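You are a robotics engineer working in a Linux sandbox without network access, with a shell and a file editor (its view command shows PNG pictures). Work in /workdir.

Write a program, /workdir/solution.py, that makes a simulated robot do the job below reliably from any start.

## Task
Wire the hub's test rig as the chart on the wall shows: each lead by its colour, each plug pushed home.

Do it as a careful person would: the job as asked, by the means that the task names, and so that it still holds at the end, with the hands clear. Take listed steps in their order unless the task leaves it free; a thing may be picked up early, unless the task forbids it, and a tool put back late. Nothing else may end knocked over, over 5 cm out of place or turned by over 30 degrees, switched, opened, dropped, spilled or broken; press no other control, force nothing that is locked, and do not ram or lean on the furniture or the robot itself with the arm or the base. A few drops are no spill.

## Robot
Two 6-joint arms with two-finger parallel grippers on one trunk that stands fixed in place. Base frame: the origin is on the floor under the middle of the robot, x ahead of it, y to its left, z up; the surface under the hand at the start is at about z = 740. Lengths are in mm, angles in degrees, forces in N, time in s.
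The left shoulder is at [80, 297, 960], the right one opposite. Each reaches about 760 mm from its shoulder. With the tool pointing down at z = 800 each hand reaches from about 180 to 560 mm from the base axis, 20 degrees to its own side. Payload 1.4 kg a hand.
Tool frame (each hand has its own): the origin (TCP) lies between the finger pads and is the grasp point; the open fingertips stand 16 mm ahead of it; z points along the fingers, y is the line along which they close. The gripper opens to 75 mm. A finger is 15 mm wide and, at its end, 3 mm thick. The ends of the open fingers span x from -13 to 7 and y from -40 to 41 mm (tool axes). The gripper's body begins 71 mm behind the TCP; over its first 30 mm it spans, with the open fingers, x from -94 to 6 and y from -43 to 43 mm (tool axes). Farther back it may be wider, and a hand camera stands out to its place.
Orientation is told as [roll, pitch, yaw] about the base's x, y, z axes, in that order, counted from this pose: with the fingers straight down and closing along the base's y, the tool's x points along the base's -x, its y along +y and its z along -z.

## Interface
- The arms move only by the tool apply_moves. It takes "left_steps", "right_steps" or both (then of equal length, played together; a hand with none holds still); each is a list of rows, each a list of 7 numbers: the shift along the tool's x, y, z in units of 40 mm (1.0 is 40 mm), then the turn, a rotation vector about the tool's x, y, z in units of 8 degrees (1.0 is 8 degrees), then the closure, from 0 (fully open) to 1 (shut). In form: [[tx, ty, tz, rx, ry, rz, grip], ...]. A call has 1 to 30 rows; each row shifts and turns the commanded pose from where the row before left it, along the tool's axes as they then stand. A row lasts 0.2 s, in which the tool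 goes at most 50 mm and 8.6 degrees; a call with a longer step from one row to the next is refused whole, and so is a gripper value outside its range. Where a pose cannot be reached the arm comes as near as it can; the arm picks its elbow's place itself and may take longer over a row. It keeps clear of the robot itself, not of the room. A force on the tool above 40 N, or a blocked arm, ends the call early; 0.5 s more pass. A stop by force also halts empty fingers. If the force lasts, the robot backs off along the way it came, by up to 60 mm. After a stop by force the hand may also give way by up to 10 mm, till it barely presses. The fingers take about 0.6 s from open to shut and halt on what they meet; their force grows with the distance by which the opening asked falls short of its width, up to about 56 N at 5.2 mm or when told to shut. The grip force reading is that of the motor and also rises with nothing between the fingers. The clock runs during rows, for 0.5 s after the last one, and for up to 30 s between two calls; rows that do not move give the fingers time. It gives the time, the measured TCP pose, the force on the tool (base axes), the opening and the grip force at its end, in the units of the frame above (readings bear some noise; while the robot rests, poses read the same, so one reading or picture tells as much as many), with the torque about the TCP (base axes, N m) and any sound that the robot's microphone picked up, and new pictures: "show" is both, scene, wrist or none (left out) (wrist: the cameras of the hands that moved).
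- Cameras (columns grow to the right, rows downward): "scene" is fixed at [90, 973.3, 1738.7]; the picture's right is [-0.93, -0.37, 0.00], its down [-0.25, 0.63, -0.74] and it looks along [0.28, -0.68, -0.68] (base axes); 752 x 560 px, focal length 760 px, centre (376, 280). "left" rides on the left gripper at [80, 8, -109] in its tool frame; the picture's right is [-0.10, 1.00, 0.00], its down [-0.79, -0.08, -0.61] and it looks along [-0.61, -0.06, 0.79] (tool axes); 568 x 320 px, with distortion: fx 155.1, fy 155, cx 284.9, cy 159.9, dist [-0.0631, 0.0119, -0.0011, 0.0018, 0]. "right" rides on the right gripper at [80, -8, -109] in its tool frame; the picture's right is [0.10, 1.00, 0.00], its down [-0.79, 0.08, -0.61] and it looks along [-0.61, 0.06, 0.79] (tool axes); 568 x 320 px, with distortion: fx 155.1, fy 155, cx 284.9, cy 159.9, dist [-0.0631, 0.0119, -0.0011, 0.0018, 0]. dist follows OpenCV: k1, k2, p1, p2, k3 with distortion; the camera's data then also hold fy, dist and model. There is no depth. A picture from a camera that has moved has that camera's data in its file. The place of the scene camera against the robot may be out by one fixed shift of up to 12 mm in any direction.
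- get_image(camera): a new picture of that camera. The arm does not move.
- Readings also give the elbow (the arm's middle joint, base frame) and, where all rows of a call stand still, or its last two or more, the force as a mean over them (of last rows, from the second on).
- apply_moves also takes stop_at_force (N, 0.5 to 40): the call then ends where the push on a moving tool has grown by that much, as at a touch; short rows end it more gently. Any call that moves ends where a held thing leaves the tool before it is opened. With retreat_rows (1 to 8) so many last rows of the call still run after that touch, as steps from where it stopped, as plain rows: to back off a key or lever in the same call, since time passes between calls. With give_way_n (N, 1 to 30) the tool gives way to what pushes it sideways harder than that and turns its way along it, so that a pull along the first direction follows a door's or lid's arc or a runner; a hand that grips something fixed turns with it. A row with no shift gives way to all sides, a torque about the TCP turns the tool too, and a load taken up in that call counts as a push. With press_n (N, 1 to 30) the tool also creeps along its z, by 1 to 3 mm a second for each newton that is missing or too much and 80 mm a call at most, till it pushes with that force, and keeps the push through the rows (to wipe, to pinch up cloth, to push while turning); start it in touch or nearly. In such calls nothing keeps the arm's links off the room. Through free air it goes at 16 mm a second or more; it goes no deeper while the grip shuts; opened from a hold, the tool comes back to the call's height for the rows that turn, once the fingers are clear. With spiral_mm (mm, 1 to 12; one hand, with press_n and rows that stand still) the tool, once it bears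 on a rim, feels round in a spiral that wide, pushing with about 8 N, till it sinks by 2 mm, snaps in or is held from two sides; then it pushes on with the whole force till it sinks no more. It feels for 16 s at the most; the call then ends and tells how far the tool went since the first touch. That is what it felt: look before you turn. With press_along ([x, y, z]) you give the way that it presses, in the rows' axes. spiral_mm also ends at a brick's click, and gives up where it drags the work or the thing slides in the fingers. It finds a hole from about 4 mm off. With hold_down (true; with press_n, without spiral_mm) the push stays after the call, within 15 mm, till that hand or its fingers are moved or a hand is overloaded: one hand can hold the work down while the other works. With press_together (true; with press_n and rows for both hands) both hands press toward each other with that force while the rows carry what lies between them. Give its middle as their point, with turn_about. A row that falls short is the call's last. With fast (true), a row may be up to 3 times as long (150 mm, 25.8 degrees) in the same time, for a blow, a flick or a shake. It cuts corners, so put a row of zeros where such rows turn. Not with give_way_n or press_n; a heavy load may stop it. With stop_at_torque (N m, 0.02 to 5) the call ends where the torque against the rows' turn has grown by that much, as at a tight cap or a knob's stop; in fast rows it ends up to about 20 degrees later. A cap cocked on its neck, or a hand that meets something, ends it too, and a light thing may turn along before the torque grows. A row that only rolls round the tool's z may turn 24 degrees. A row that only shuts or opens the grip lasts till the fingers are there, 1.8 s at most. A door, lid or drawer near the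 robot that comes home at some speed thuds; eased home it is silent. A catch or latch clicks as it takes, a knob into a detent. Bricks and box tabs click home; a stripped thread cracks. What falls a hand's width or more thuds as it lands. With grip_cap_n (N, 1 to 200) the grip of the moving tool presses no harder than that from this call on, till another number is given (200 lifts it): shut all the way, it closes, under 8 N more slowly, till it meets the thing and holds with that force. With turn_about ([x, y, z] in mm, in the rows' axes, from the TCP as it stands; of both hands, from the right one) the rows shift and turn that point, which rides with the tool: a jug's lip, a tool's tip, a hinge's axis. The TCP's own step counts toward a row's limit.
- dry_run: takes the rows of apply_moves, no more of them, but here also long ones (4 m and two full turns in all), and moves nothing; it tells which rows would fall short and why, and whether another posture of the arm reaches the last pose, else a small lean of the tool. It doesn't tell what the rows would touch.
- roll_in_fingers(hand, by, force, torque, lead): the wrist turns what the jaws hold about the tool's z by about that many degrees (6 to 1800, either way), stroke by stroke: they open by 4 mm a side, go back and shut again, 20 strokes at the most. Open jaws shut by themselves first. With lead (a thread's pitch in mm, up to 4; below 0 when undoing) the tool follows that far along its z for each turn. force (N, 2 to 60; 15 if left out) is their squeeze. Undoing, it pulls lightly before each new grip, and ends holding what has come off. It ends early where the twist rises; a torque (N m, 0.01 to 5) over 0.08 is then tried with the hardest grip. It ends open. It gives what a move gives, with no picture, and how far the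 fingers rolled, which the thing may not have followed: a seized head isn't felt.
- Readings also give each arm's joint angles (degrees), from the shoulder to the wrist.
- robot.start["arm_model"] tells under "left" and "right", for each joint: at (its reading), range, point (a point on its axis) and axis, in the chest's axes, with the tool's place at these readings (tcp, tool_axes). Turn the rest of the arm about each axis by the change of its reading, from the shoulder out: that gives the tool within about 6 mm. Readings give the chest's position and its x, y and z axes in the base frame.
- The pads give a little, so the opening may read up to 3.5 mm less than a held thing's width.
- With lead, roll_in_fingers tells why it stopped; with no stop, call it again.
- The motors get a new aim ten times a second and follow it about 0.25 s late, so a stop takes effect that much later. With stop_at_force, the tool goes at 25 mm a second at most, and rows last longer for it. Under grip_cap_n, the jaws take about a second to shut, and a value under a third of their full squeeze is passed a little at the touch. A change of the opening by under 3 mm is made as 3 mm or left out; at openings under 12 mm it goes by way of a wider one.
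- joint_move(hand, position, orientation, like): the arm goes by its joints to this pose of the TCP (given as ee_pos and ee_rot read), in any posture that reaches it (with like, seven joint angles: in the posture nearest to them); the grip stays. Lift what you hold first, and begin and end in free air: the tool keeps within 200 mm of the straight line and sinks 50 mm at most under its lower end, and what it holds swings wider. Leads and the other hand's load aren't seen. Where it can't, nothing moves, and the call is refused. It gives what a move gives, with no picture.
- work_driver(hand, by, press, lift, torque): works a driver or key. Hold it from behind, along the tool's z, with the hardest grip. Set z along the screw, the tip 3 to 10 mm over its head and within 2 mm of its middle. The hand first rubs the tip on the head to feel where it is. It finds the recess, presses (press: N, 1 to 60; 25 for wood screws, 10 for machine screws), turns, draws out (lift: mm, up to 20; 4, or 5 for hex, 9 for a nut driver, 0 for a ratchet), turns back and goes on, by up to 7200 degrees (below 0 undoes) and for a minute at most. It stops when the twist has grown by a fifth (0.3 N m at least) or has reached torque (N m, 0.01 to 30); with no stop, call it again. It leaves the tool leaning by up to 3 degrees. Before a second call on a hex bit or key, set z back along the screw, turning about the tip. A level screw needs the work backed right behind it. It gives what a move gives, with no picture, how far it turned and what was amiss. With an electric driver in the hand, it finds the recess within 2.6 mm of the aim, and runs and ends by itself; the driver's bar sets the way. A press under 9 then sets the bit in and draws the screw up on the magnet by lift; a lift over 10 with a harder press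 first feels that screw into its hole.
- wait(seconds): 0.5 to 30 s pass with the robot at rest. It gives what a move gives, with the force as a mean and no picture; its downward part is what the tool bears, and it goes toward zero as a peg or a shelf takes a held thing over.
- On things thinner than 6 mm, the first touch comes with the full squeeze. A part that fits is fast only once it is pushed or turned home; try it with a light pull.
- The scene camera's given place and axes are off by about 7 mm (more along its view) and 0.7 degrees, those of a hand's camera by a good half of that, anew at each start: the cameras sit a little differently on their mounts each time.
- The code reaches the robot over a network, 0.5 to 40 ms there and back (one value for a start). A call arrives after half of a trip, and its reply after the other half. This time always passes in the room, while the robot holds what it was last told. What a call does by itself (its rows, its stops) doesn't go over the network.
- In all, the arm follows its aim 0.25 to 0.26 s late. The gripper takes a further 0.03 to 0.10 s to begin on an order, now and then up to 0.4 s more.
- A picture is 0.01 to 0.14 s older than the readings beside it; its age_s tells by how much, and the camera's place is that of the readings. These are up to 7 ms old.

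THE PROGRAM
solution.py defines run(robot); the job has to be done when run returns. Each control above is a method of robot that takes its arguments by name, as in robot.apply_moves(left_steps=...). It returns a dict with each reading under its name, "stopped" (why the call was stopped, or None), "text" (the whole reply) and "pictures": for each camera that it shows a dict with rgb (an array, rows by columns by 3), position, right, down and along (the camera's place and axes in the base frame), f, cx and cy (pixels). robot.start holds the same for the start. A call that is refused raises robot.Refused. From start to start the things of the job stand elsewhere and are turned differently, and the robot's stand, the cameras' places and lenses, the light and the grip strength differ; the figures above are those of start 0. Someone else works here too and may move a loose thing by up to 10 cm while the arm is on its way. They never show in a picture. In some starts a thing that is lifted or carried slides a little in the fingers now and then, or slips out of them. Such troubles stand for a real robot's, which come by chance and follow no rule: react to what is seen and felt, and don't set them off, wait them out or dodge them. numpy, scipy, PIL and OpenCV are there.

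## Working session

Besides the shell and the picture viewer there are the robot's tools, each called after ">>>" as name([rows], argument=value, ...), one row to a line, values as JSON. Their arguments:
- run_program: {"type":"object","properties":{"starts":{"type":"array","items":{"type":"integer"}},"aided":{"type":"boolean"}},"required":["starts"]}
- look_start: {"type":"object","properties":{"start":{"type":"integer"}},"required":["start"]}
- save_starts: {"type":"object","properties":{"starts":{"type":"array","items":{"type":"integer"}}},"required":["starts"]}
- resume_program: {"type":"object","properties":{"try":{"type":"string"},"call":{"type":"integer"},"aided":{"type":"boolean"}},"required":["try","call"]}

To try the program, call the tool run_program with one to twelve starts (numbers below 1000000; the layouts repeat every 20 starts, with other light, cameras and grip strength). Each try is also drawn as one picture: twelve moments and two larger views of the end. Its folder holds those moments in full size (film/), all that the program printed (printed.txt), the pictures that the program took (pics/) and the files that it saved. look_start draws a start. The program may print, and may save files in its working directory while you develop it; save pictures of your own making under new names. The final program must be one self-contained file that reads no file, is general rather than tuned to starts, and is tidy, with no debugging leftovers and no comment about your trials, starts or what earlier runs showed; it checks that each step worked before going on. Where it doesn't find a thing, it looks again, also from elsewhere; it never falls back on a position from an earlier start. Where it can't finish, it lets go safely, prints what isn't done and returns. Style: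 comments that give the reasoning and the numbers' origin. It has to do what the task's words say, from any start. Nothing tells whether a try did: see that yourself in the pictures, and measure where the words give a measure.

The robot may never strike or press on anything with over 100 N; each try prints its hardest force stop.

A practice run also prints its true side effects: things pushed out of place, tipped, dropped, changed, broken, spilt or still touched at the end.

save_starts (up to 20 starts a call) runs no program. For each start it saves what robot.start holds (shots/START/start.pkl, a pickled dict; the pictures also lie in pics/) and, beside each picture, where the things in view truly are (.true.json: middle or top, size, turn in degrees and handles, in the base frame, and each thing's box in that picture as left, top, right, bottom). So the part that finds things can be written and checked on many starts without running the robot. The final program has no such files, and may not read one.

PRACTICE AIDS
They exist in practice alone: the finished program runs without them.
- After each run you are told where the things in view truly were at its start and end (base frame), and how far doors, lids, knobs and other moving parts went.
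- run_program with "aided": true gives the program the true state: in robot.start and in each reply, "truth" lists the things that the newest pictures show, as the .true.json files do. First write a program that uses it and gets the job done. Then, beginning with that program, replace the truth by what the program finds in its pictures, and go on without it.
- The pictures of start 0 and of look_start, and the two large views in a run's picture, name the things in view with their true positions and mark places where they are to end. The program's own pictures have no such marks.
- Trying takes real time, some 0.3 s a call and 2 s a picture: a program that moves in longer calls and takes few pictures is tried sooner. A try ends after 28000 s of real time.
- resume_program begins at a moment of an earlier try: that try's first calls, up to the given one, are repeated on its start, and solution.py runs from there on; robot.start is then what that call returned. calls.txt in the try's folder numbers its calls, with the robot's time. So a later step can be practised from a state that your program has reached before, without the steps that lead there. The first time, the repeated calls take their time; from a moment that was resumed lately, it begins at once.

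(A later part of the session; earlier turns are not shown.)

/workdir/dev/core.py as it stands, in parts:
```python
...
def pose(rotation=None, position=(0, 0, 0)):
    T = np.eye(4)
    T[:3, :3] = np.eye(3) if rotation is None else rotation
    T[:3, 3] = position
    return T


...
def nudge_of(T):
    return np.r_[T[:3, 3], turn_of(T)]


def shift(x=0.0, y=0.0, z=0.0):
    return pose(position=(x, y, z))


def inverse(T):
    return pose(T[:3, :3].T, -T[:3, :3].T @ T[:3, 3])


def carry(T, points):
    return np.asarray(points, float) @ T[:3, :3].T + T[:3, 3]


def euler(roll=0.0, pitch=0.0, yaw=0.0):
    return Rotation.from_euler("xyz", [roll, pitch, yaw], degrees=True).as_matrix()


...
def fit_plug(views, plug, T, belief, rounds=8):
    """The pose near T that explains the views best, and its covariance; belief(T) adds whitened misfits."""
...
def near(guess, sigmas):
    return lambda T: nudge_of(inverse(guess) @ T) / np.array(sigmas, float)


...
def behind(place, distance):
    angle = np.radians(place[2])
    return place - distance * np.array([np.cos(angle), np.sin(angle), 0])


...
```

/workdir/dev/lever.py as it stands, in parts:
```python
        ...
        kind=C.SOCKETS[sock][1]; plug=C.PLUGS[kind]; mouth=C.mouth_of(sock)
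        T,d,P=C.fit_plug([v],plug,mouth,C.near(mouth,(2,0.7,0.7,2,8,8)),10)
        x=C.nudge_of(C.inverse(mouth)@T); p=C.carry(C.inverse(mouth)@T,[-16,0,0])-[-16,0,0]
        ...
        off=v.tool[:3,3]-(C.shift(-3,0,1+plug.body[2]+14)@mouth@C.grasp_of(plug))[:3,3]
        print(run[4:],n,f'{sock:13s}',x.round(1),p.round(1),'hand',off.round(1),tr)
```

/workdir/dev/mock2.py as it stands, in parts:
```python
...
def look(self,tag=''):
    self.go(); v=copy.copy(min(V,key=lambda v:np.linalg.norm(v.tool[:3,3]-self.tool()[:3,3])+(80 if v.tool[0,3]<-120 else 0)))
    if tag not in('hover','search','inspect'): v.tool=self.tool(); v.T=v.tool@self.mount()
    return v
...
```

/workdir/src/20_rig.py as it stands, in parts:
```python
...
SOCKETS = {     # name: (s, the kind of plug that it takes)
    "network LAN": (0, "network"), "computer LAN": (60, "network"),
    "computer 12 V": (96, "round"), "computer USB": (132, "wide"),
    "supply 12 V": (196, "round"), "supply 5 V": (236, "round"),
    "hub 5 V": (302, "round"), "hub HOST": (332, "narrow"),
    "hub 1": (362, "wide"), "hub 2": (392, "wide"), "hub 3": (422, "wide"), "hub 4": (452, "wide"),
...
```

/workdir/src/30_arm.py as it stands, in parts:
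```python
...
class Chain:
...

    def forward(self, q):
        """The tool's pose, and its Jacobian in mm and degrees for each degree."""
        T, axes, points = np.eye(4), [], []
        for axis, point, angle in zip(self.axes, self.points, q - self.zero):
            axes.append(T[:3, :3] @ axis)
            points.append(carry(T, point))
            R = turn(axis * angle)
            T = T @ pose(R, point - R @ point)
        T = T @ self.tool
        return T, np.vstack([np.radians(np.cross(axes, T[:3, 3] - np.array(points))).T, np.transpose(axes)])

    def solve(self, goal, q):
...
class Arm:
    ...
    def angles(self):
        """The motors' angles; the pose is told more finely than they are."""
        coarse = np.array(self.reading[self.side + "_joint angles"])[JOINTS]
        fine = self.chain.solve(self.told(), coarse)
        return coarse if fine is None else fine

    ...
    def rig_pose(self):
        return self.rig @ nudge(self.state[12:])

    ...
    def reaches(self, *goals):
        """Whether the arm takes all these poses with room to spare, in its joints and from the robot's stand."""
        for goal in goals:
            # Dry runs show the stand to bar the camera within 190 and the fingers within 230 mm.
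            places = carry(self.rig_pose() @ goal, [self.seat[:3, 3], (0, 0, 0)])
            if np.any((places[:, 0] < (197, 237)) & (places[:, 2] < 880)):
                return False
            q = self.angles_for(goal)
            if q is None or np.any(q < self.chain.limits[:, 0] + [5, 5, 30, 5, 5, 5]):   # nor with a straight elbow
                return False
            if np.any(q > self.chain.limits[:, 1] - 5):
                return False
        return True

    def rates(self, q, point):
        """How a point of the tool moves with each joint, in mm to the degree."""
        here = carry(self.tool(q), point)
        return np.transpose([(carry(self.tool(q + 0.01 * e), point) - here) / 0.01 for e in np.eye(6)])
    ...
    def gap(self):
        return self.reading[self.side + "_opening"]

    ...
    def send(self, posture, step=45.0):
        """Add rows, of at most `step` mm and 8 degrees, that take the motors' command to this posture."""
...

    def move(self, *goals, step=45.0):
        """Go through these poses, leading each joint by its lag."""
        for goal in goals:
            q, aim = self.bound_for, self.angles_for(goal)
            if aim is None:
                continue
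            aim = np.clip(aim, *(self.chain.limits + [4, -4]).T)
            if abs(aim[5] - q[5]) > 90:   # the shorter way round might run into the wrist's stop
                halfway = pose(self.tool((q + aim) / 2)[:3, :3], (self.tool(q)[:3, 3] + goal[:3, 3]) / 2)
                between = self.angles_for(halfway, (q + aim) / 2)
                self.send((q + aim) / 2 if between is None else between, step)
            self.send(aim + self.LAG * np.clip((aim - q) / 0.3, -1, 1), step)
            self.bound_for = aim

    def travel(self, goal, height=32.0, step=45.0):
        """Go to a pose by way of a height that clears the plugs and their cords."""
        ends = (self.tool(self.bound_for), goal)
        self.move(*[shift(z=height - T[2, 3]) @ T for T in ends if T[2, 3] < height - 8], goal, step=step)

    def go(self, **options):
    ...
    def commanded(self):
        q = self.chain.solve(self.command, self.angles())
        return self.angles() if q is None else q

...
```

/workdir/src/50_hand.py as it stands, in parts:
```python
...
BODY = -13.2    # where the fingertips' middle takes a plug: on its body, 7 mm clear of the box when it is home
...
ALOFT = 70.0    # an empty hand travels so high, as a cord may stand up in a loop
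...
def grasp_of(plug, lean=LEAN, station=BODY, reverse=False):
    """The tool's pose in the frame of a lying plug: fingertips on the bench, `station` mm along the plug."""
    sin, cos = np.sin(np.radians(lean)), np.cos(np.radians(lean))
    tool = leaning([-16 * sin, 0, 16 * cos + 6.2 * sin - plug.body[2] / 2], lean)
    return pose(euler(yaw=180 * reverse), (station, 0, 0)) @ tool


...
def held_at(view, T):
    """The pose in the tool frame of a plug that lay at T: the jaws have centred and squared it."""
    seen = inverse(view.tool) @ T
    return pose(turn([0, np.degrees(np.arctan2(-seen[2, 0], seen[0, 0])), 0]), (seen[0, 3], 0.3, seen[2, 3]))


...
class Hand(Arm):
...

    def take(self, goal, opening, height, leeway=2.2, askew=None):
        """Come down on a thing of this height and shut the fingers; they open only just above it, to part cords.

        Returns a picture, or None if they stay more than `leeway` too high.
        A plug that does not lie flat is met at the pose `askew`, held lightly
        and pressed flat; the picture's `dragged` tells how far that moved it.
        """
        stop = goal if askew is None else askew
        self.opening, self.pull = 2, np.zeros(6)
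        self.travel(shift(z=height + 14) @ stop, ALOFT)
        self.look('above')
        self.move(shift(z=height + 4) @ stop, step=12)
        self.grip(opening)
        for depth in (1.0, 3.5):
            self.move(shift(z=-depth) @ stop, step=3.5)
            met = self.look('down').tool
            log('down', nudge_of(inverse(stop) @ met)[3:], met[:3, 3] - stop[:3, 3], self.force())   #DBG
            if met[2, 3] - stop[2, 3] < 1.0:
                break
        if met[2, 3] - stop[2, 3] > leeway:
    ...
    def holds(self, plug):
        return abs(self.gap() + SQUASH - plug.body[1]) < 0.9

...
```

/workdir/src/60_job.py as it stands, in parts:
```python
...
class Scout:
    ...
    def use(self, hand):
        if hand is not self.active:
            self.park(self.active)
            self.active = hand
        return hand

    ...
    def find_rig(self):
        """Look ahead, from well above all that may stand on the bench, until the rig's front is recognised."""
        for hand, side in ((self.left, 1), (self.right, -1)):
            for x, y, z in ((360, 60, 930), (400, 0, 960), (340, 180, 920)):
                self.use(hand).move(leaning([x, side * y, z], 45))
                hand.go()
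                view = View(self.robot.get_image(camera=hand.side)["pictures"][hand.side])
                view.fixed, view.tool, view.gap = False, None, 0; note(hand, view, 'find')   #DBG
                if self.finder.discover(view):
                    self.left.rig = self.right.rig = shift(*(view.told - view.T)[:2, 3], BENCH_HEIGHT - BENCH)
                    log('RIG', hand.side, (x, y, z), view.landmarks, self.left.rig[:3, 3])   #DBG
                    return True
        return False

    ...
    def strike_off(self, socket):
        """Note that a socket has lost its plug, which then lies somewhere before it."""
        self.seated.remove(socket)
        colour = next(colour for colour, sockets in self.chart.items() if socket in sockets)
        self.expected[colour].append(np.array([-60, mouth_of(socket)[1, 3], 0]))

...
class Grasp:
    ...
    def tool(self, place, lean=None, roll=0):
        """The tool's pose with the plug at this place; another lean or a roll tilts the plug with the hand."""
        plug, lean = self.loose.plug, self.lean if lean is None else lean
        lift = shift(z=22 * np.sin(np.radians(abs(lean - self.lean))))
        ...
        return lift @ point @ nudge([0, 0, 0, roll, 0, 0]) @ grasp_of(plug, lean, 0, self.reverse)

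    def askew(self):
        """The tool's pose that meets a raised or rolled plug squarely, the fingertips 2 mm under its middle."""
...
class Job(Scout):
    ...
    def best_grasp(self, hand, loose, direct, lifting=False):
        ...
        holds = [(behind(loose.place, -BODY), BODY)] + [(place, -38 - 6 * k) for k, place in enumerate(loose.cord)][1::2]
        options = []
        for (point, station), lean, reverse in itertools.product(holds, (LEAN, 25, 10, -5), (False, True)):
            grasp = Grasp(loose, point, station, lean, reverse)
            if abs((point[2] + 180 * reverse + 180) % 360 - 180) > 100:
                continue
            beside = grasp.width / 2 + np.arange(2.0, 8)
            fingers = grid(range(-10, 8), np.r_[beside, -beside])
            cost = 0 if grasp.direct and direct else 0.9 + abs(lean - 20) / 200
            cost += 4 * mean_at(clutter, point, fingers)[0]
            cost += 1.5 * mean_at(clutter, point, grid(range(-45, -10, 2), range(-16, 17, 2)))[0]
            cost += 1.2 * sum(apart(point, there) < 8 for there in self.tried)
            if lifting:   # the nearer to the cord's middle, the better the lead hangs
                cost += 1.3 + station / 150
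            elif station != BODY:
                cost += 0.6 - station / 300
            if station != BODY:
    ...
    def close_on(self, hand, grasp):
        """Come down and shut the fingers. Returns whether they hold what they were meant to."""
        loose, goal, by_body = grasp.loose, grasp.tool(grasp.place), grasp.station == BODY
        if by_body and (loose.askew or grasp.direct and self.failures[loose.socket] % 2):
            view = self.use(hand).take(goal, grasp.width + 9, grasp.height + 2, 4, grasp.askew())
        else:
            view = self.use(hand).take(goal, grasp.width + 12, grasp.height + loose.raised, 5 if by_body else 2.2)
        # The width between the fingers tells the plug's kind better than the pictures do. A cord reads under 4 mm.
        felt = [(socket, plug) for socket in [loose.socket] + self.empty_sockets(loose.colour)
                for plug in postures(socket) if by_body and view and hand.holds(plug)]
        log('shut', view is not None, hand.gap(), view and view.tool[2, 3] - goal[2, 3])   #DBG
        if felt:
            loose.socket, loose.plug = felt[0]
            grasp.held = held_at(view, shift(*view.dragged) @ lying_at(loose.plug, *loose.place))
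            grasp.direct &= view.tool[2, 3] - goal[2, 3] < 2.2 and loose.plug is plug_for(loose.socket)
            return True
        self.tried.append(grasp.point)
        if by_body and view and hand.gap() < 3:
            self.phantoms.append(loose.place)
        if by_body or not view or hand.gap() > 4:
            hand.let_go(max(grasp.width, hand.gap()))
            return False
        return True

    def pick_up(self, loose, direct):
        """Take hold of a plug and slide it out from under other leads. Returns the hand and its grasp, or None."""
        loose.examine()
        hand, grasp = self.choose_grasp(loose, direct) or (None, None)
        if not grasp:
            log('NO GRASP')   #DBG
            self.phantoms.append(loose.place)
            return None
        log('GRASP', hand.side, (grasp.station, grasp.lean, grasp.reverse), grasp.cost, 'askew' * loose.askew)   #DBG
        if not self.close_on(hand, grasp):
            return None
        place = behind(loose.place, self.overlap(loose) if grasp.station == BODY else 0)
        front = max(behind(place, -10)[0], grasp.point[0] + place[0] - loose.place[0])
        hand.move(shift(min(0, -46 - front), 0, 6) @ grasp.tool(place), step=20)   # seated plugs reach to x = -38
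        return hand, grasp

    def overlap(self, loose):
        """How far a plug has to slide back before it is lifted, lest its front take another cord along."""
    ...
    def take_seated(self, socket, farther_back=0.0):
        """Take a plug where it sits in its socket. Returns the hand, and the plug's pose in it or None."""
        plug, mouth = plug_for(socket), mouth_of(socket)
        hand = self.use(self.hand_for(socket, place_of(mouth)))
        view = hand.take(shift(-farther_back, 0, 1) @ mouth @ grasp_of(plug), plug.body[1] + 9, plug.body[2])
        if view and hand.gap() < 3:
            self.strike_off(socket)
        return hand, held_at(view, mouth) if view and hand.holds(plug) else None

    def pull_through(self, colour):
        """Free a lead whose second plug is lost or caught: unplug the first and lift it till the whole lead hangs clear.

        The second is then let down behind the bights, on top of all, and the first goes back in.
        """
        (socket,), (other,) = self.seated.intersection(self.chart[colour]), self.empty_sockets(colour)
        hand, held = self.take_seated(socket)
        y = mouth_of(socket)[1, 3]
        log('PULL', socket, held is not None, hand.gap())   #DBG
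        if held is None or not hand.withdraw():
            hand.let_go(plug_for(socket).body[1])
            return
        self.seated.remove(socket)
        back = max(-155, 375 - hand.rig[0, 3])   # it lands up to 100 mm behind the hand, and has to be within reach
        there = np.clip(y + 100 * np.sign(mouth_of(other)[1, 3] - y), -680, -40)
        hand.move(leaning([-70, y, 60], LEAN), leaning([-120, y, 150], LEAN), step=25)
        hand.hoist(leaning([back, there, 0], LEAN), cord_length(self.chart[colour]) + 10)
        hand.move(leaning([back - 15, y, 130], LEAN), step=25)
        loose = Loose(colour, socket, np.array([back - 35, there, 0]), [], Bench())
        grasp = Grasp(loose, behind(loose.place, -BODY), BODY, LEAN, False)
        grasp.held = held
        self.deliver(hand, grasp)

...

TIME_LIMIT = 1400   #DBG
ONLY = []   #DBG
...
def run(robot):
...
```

View /workdir/dev/a.png

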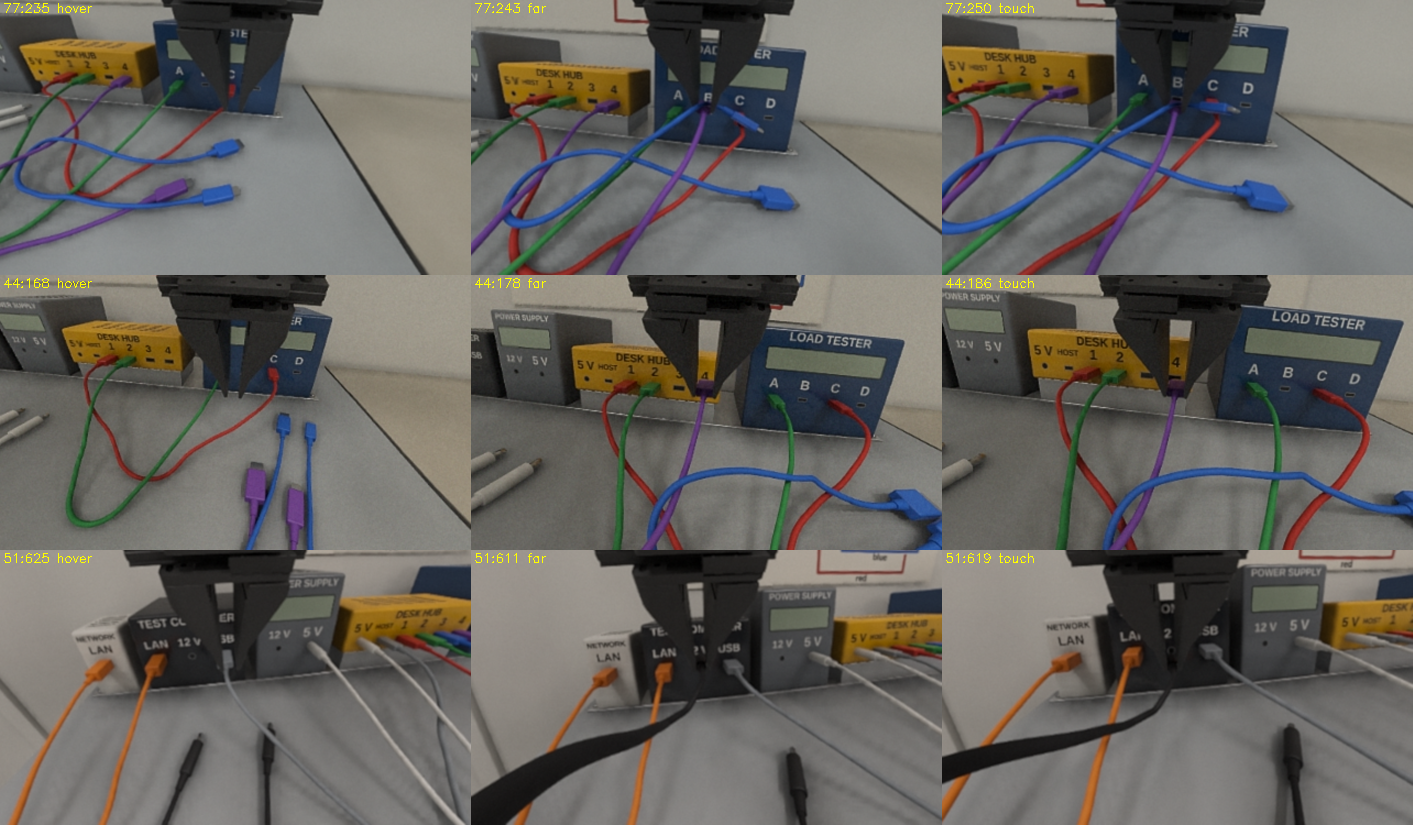

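```bash
cd /workdir; python3 - <<'E'
import re
def sub(f,a,b):
    s=open(f).read(); assert s.count(a)==1,(f,a,s.count(a)); open(f,'w').write(s.replace(a,b))
A='src/30_arm.py'; H='src/50_hand.py'; J='src/60_job.py'
sub(A,'''    def forward(self, q):
        """The tool's pose, and its Jacobian in mm and degrees for each degree."""
        T, axes, points = np.eye(4), [], []
''','''    def links(self, q):
        """The tool's pose, each joint's axis and a point on that."""
        T, axes, points = np.eye(4), [], []
''')
sub(A,'''        T = T @ self.tool
        return T, np.vstack([np.radians(np.cross(axes, T[:3, 3] - np.array(points))).T, np.transpose(axes)])
''','''        return T @ self.tool, np.array(axes), np.array(points)

    def forward(self, q):
        """The tool's pose, and its Jacobian in mm and degrees for each degree."""
        T, axes, points = self.links(q)
        return T, np.vstack([np.radians(np.cross(axes, T[:3, 3] - points)).T, axes.T])
''')
sub(A,'''        """Whether the arm takes all these poses with room to spare, in its joints and from the robot's stand."""
''','''        """Whether the arm takes all these poses with room to spare: in its joints, from its stand and over the boxes."""
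''')
sub(A,"(197, 237)","(203, 240)")
sub(A,'''            if np.any(q > self.chain.limits[:, 1] - 5):
                return False
''','''            if np.any(q > self.chain.limits[:, 1] - 5):
                return False
            _, axes, points = self.chain.links(q + self.state[:6])
            x, _, z = carry(inverse(self.rig_pose()), points[4] - 75 * axes[4])   # the motor that juts from the wrist
            if x > -20 and z < 104:   # it is 25 mm in radius, and the tallest boxes reach to 79
                return False
''')
sub(A,"def move(self, *goals, step=45.0):","def move(self, *goals, step=45.0, lag=LAG):")
sub(A,"self.send(aim + self.LAG * np.clip((aim - q) / 0.3, -1, 1), step)","self.send(aim + lag * np.clip((aim - q) / 0.3, -1, 1), step)")
sub(A,'''        """Go to a pose by way of a height that clears the plugs and their cords."""
        ends = (self.tool(self.bound_for), goal)
        self.move(*[shift(z=height - T[2, 3]) @ T for T in ends if T[2, 3] < height - 8], goal, step=step)
''','''        """Go to a pose by way of a height that clears the plugs and their cords, unless it is close at hand."""
        ends = (self.tool(self.bound_for), goal)
        if np.abs(nudge_of(inverse(ends[0]) @ goal)).max() > 10:
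            self.move(*[shift(z=height - T[2, 3]) @ T for T in ends if T[2, 3] < height - 8], step=step)
        self.move(goal, step=step)
''')
sub(H,'''    def take(self, goal, opening''','''    def come_over(self, goal, height):
        """Bring the shut fingers over a thing of this height, which is to be taken at `goal`. Returns a picture.

        Friction in the first joint varies, and may leave the hand 5 mm to one
        side. The lead at which a joint has stuck shows how much it needs here.
        """
        above, self.opening = shift(z=height + 14) @ goal, 2
        self.travel(above, ALOFT)
        for again in range(3):
            if again:
                self.move(above, lag=np.clip(np.abs(self.commanded() - self.angles()), self.LAG, 1.0))
            view = self.look('above')
            log('over', (inverse(above) @ view.tool)[:3, 3], self.commanded() - self.angles())   #DBG
            if abs((inverse(above) @ view.tool)[1, 3]) < 1.4:
                break
        return view

    def take(self, goal, opening''')
sub(H,'''        self.opening, self.pull = 2, np.zeros(6)
        self.travel(shift(z=height + 14) @ stop, ALOFT)
        self.look('above')
''','''        self.pull = np.zeros(6)
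        self.come_over(stop, height)
''')
sub(J,'''        if by_body and (loose.askew or grasp.direct and self.failures[loose.socket] % 2):
            view = self.use(hand).take(goal, grasp.width + 9, grasp.height + 2, 4, grasp.askew())
        else:
            view = self.use(hand).take(goal, grasp.width + 12, grasp.height + loose.raised, 5 if by_body else 2.2)
''','''        self.use(hand)
        if not by_body:   # only fingers that bear on the bench get below a cord's middle
            view = hand.take(shift(z=-2) @ goal, grasp.width + 12, grasp.height + loose.raised + 2, 4.2)
        elif (loose.askew or grasp.direct and self.failures[loose.socket] % 2) and hand.reaches(grasp.askew()):
            view = hand.take(goal, grasp.width + 9, grasp.height + 2, 4, grasp.askew())
        else:
            view = hand.take(goal, grasp.width + 12, grasp.height + loose.raised, 5)
''')
sub(J,"cost = 0 if grasp.direct and direct else 0.9 + abs(lean - 20) / 200","cost = 0 if grasp.direct and direct else 0.9 + abs(lean - (20 if station == BODY else 12)) / 200")
sub(J,'''        place = behind(loose.place, self.overlap(loose) if grasp.station == BODY else 0)
''','''        place = behind(loose.place, self.overlap(loose) if grasp.station == BODY else 0)
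        place = place if hand.reaches(shift(8) @ grasp.tool(place)) else loose.place
''')
sub(J,'''        view = hand.take(shift(-farther_back, 0, 1) @ mouth @ grasp_of(plug), plug.body[1] + 9, plug.body[2])
        if view and hand.gap() < 3:
            self.strike_off(socket)
        return hand,''','''        goal = shift(-farther_back) @ mouth @ grasp_of(plug)
        # A tug on the cord can lever a plug sideways in its socket, by up to 16 degrees.
        seen = fit_plug([hand.come_over(goal, plug.body[2])], plug, mouth, near(mouth, (2, 1.2, 0.7, 2, 8, 12)), 10)[0]
        aside = np.clip(carry(inverse(mouth) @ seen, [BODY - farther_back, 0, 0])[1], -5, 5)
        log('lever', socket, aside)   #DBG
        # The fingers come down half way to the next socket.
        pitch = min(abs(s - SOCKETS[socket][0]) for name, (s, _) in SOCKETS.items() if name != socket)
        view = hand.take(shift(y=aside * (abs(aside) > 1.5)) @ goal, min(pitch, 36) - 5, plug.body[2] + 1, 3.2)
        return hand,''')
sub(J,"TIME_LIMIT = 1400   #DBG","TIME_LIMIT = 2100   #DBG")
E
grep -n "strike_off" src/*.py; cat dev/build.sh; sed -n 1,200p dev/mock2.py | head -60
```

```text
src/60_job.py:213:    def strike_off(self, socket):
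src/60_job.py:231:                self.strike_off(socket)
#!/bin/bash
cd /workdir; cat src/[0-9]*.py > dev/core.py; cp dev/core.py solution.py
# mock.py batch start seed : runs the job's logic against recorded pictures and an ideal arm, to catch errors
from data import *
import time, dbg, copy, random
class RR: n=0; truth=None
dbg.R=RR; dbg.out=open('/tmp/mock.txt','w')
batch,s=sys.argv[1:3]; run=f'{batch}_start{s}'; random.seed(int(sys.argv[3]))
start=pickle.load(open(f'/workdir/shots/{int(s)%20}/start.pkl','rb'))
class Fake:
    Refused=RuntimeError
    def __init__(s): s.start=start
    def get_image(s,**k): pass
V=views(run,['scan'],0,36); clock=[0]
def go(self,**o):
    for r in self.rows: assert np.linalg.norm(r[:3])*40<=50 and np.linalg.norm(r[3:6])*8<=8.6 and 0<=r[6]<=1,r
    clock[0]+=0.2*len(self.rows)+0.5*bool(self.rows); self.rows=[]; RR.n+=1
    q=self.commanded(); T=self.chain.forward(q)[0]; r=dict(self.reading); sd=self.side
    r[sd+'_ee_pos']=T[:3,3].tolist(); r[sd+'_ee_rot']=C.Rotation.from_matrix(T[:3,:3]@C.FINGERS_DOWN).as_euler('xyz',degrees=True).tolist()
    j=np.zeros(7); j[C.JOINTS]=q; r[sd+'_joint angles']=j.tolist(); r[sd+'_opening']=max(self.opening,self.width); r['time']=clock[0]
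    self.reading=r; self.bound_for=q
    if random.random()<0.3: self.heard+='snap'
    return True
def look(self,tag=''):
    self.go(); v=copy.copy(min(V,key=lambda v:np.linalg.norm(v.tool[:3,3]-self.tool()[:3,3])+(80 if v.tool[0,3]<-120 else 0)))
    if tag not in('hover','search','inspect'): v.tool=self.tool(); v.T=v.tool@self.mount()
    return v
take=C.Hand.take
def take2(self,goal,opening,*a,**k):
    self.width=0; v=take(self,goal,opening,*a,**k)
    w=opening-(9 if len(a)>2 or len(a)==1 else 12); self.width=(w-0.9 if w>5 else 1)+(3 if random.random()<0.2 else 0); self.go(); return v
C.Hand.go=go; C.Hand.look=look; C.Hand.take=take2; C.Hand.width=0
pi=C.Hand.plug_in
def plug_in(self,plug,held,mouth):
    pi(self,plug,held,mouth); return self.push_home(plug,held,mouth) and random.random()<0.9
C.Hand.plug_in=plug_in
J=C.Job(Fake())
for h in (J.left,J.right):
    k=[v for v in V if v.side==h.side][-1]; h.state=k.state.copy(); h.rig=k.rig@C.inverse(C.nudge(k.state[12:]))
B=C.Bench().add(V)
def survey():
    J.chart={"red": ("hub 1", "tester C"), "green": ("hub 2", "tester A"),"purple": ("hub 4", "tester B"), "blue": ("hub 3", "tester D"),"orange": ("network LAN", "computer LAN"), "grey": ("computer USB", "hub HOST"),"white": ("supply 5 V", "hub 5 V"), "black": ("computer 12 V", "supply 12 V")}
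    for colour,sockets in J.chart.items():
        J.expected[colour]=[np.array([-100.0,C.mouth_of(n)[1,3],0]) for n in sockets]
        J.expected[colour]=J.spots(B,colour) or J.expected[colour]
    return True
J.survey=survey; J.find_rig=lambda:True; C.TIME_LIMIT=int(sys.argv[4]); C.FORCE+=['purple','white','red','orange']
J.seated=set(C.SOCKETS); J.inspect=lambda:None
import cProfile,pstats
t=time.time(); cProfile.run('J.work(); J.finish()','/tmp/prof'); print('cpu',time.time()-t,'clock',clock)
pstats.Stats('/tmp/prof').sort_stats('cumtime').print_stats(8)
```

```bash
cd /workdir; python3 - <<'E'
def sub(f,a,b):
    s=open(f).read(); assert s.count(a)==1,(f,a,s.count(a)); open(f,'w').write(s.replace(a,b))
A='src/30_arm.py'; H='src/50_hand.py'; J='src/60_job.py'
s=open(J).read(); a=s.index("        goal = shift(-farther_back) @ mouth @ grasp_of(plug)"); b=s.index("    def pull_through")
s=s[:a]+'''        grasp, pivot = shift(-farther_back) @ grasp_of(plug), shift(plug.tip[0] / 2)
        # A tug on the cord can lever a plug sideways in its socket. Straight ones are seen within 5 degrees.
        view = hand.come_over(mouth @ grasp, plug.body[2] + 1)
        seen = fit_plug([view], plug, mouth, near(mouth, (2, 1.2, 0.7, 2, 8, 12)), 10)[0]
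        x, y, _ = carry(inverse(mouth @ pivot) @ seen, [-20, 0, 0])
        yaw = np.clip(np.degrees(y / x), -12, 12)
        log('lever', socket, yaw)   #DBG
        sits = mouth @ pivot @ pose(euler(yaw=yaw * (abs(yaw) > 5))) @ inverse(pivot)
        pitch = min(abs(s - SOCKETS[socket][0]) for name, (s, _) in SOCKETS.items() if name != socket)
        view = hand.take(sits @ grasp, min(pitch, 36) - 5, plug.body[2] + 1, 3.2)   # the fingers half way to the next socket
        return hand, held_at(view, sits) if view and hand.holds(plug) else None

'''+s[b:]
open(J,'w').write(s)
sub(A,"@ goal)).max() > 10:","@ goal)).max() > 13:")
E
bash dev/build.sh; cd dev; python3 - <<'E'
s=open('lever.py').read()
s=s.replace("(2,0.7,0.7,2,8,8)","(2,1.2,0.7,2,8,12)").replace("        print(run[4:]","        X,Y,_=C.carry(C.inverse(mouth@C.shift(plug.tip[0]/2))@T,[-20,0,0]); yaw=np.degrees(Y/X)\n        if abs(yaw)>4 or tr and abs(tr[3]%180-90)>4: print(round(yaw,1),run[4:]").replace("x.round(1),p.round(1),'hand',off.round(1),","")
open('lever.py','w').write(s)
E
python3 lever.py $(cd ../runs; ls -d 030_start* | grep -v 77); python3 mock2.py 019 8 1 3000 | head -5; tail -3 /tmp/mock.txt; python3 mock.py 019 8 1 1500 | head -8; grep -c . /tmp/mock.txt; grep -i "trace\|error" /tmp/mock.txt
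```

```text
-10.1 start44 947 tester B      
6.3 start44 992 hub 1         
12.1 start44 1036 computer USB  (-2.4, -3.0, 0.0, -78.0, 90)
10.6 start44 1088 computer USB  (-2.4, -3.0, -2.0, -79.0, 96)
11.2 start44 1113 computer USB  (-2.4, -3.0, -2.0, -80.0, 96)
11.2 start44 1138 computer USB  (-2.4, -3.0, -2.0, -80.0, 96)
10.4 start44 1163 computer USB  (-2.4, -3.0, -2.0, -80.0, 96)
11.1 start44 1192 computer USB  (-2.4, -3.0, -2.0, -79.0, 96)
5.4 start47 906 supply 5 V    (0.0, -1.0, 0.0, -88.0, 89)
-4.0 start51 791 tester C      
7.6 start51 807 tester A      (-1.0, -5.0, 0.0, -74.0, 91)
4.8 start53 840 computer USB  (-1.4, -1.0, -1.0, -86.0, 93)
Not checked: the red lead is in tester C, but may not be right home.
Not checked: the green lead is in tester A, but may not be right home.
Not checked: the purple lead is in tester B, but may not be right home.
Not checked: the blue lead is in hub 3, but may not be right home.
Not checked: the blue lead is in tester D, but may not be right home.
744 over [-5.9   1.68 -3.62] [0. 0. 0. 0. 0. 0.]
745 down [ 0.09  0.59 -0.07] [-2.99 -0.11 -7.29] [ 0.2 -0.9 -0.1]
747 AGAIN tester D MISSED 18.10
Not done: the red lead is not in hub 1.
Not checked: the red lead is in tester C, but may not be right home.
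Not done: the green lead is not in hub 2.
Not done: the green lead is not in tester A.
Not checked: the purple lead is in hub 4, but may not be right home.
Not checked: the purple lead is in tester B, but may not be right home.
Not done: the blue lead is not in hub 3.
Not done: the blue lead is not in tester D.
1034
```

```bash
cd /workdir; cp -r src old/src031
```

```text
(no output)
```

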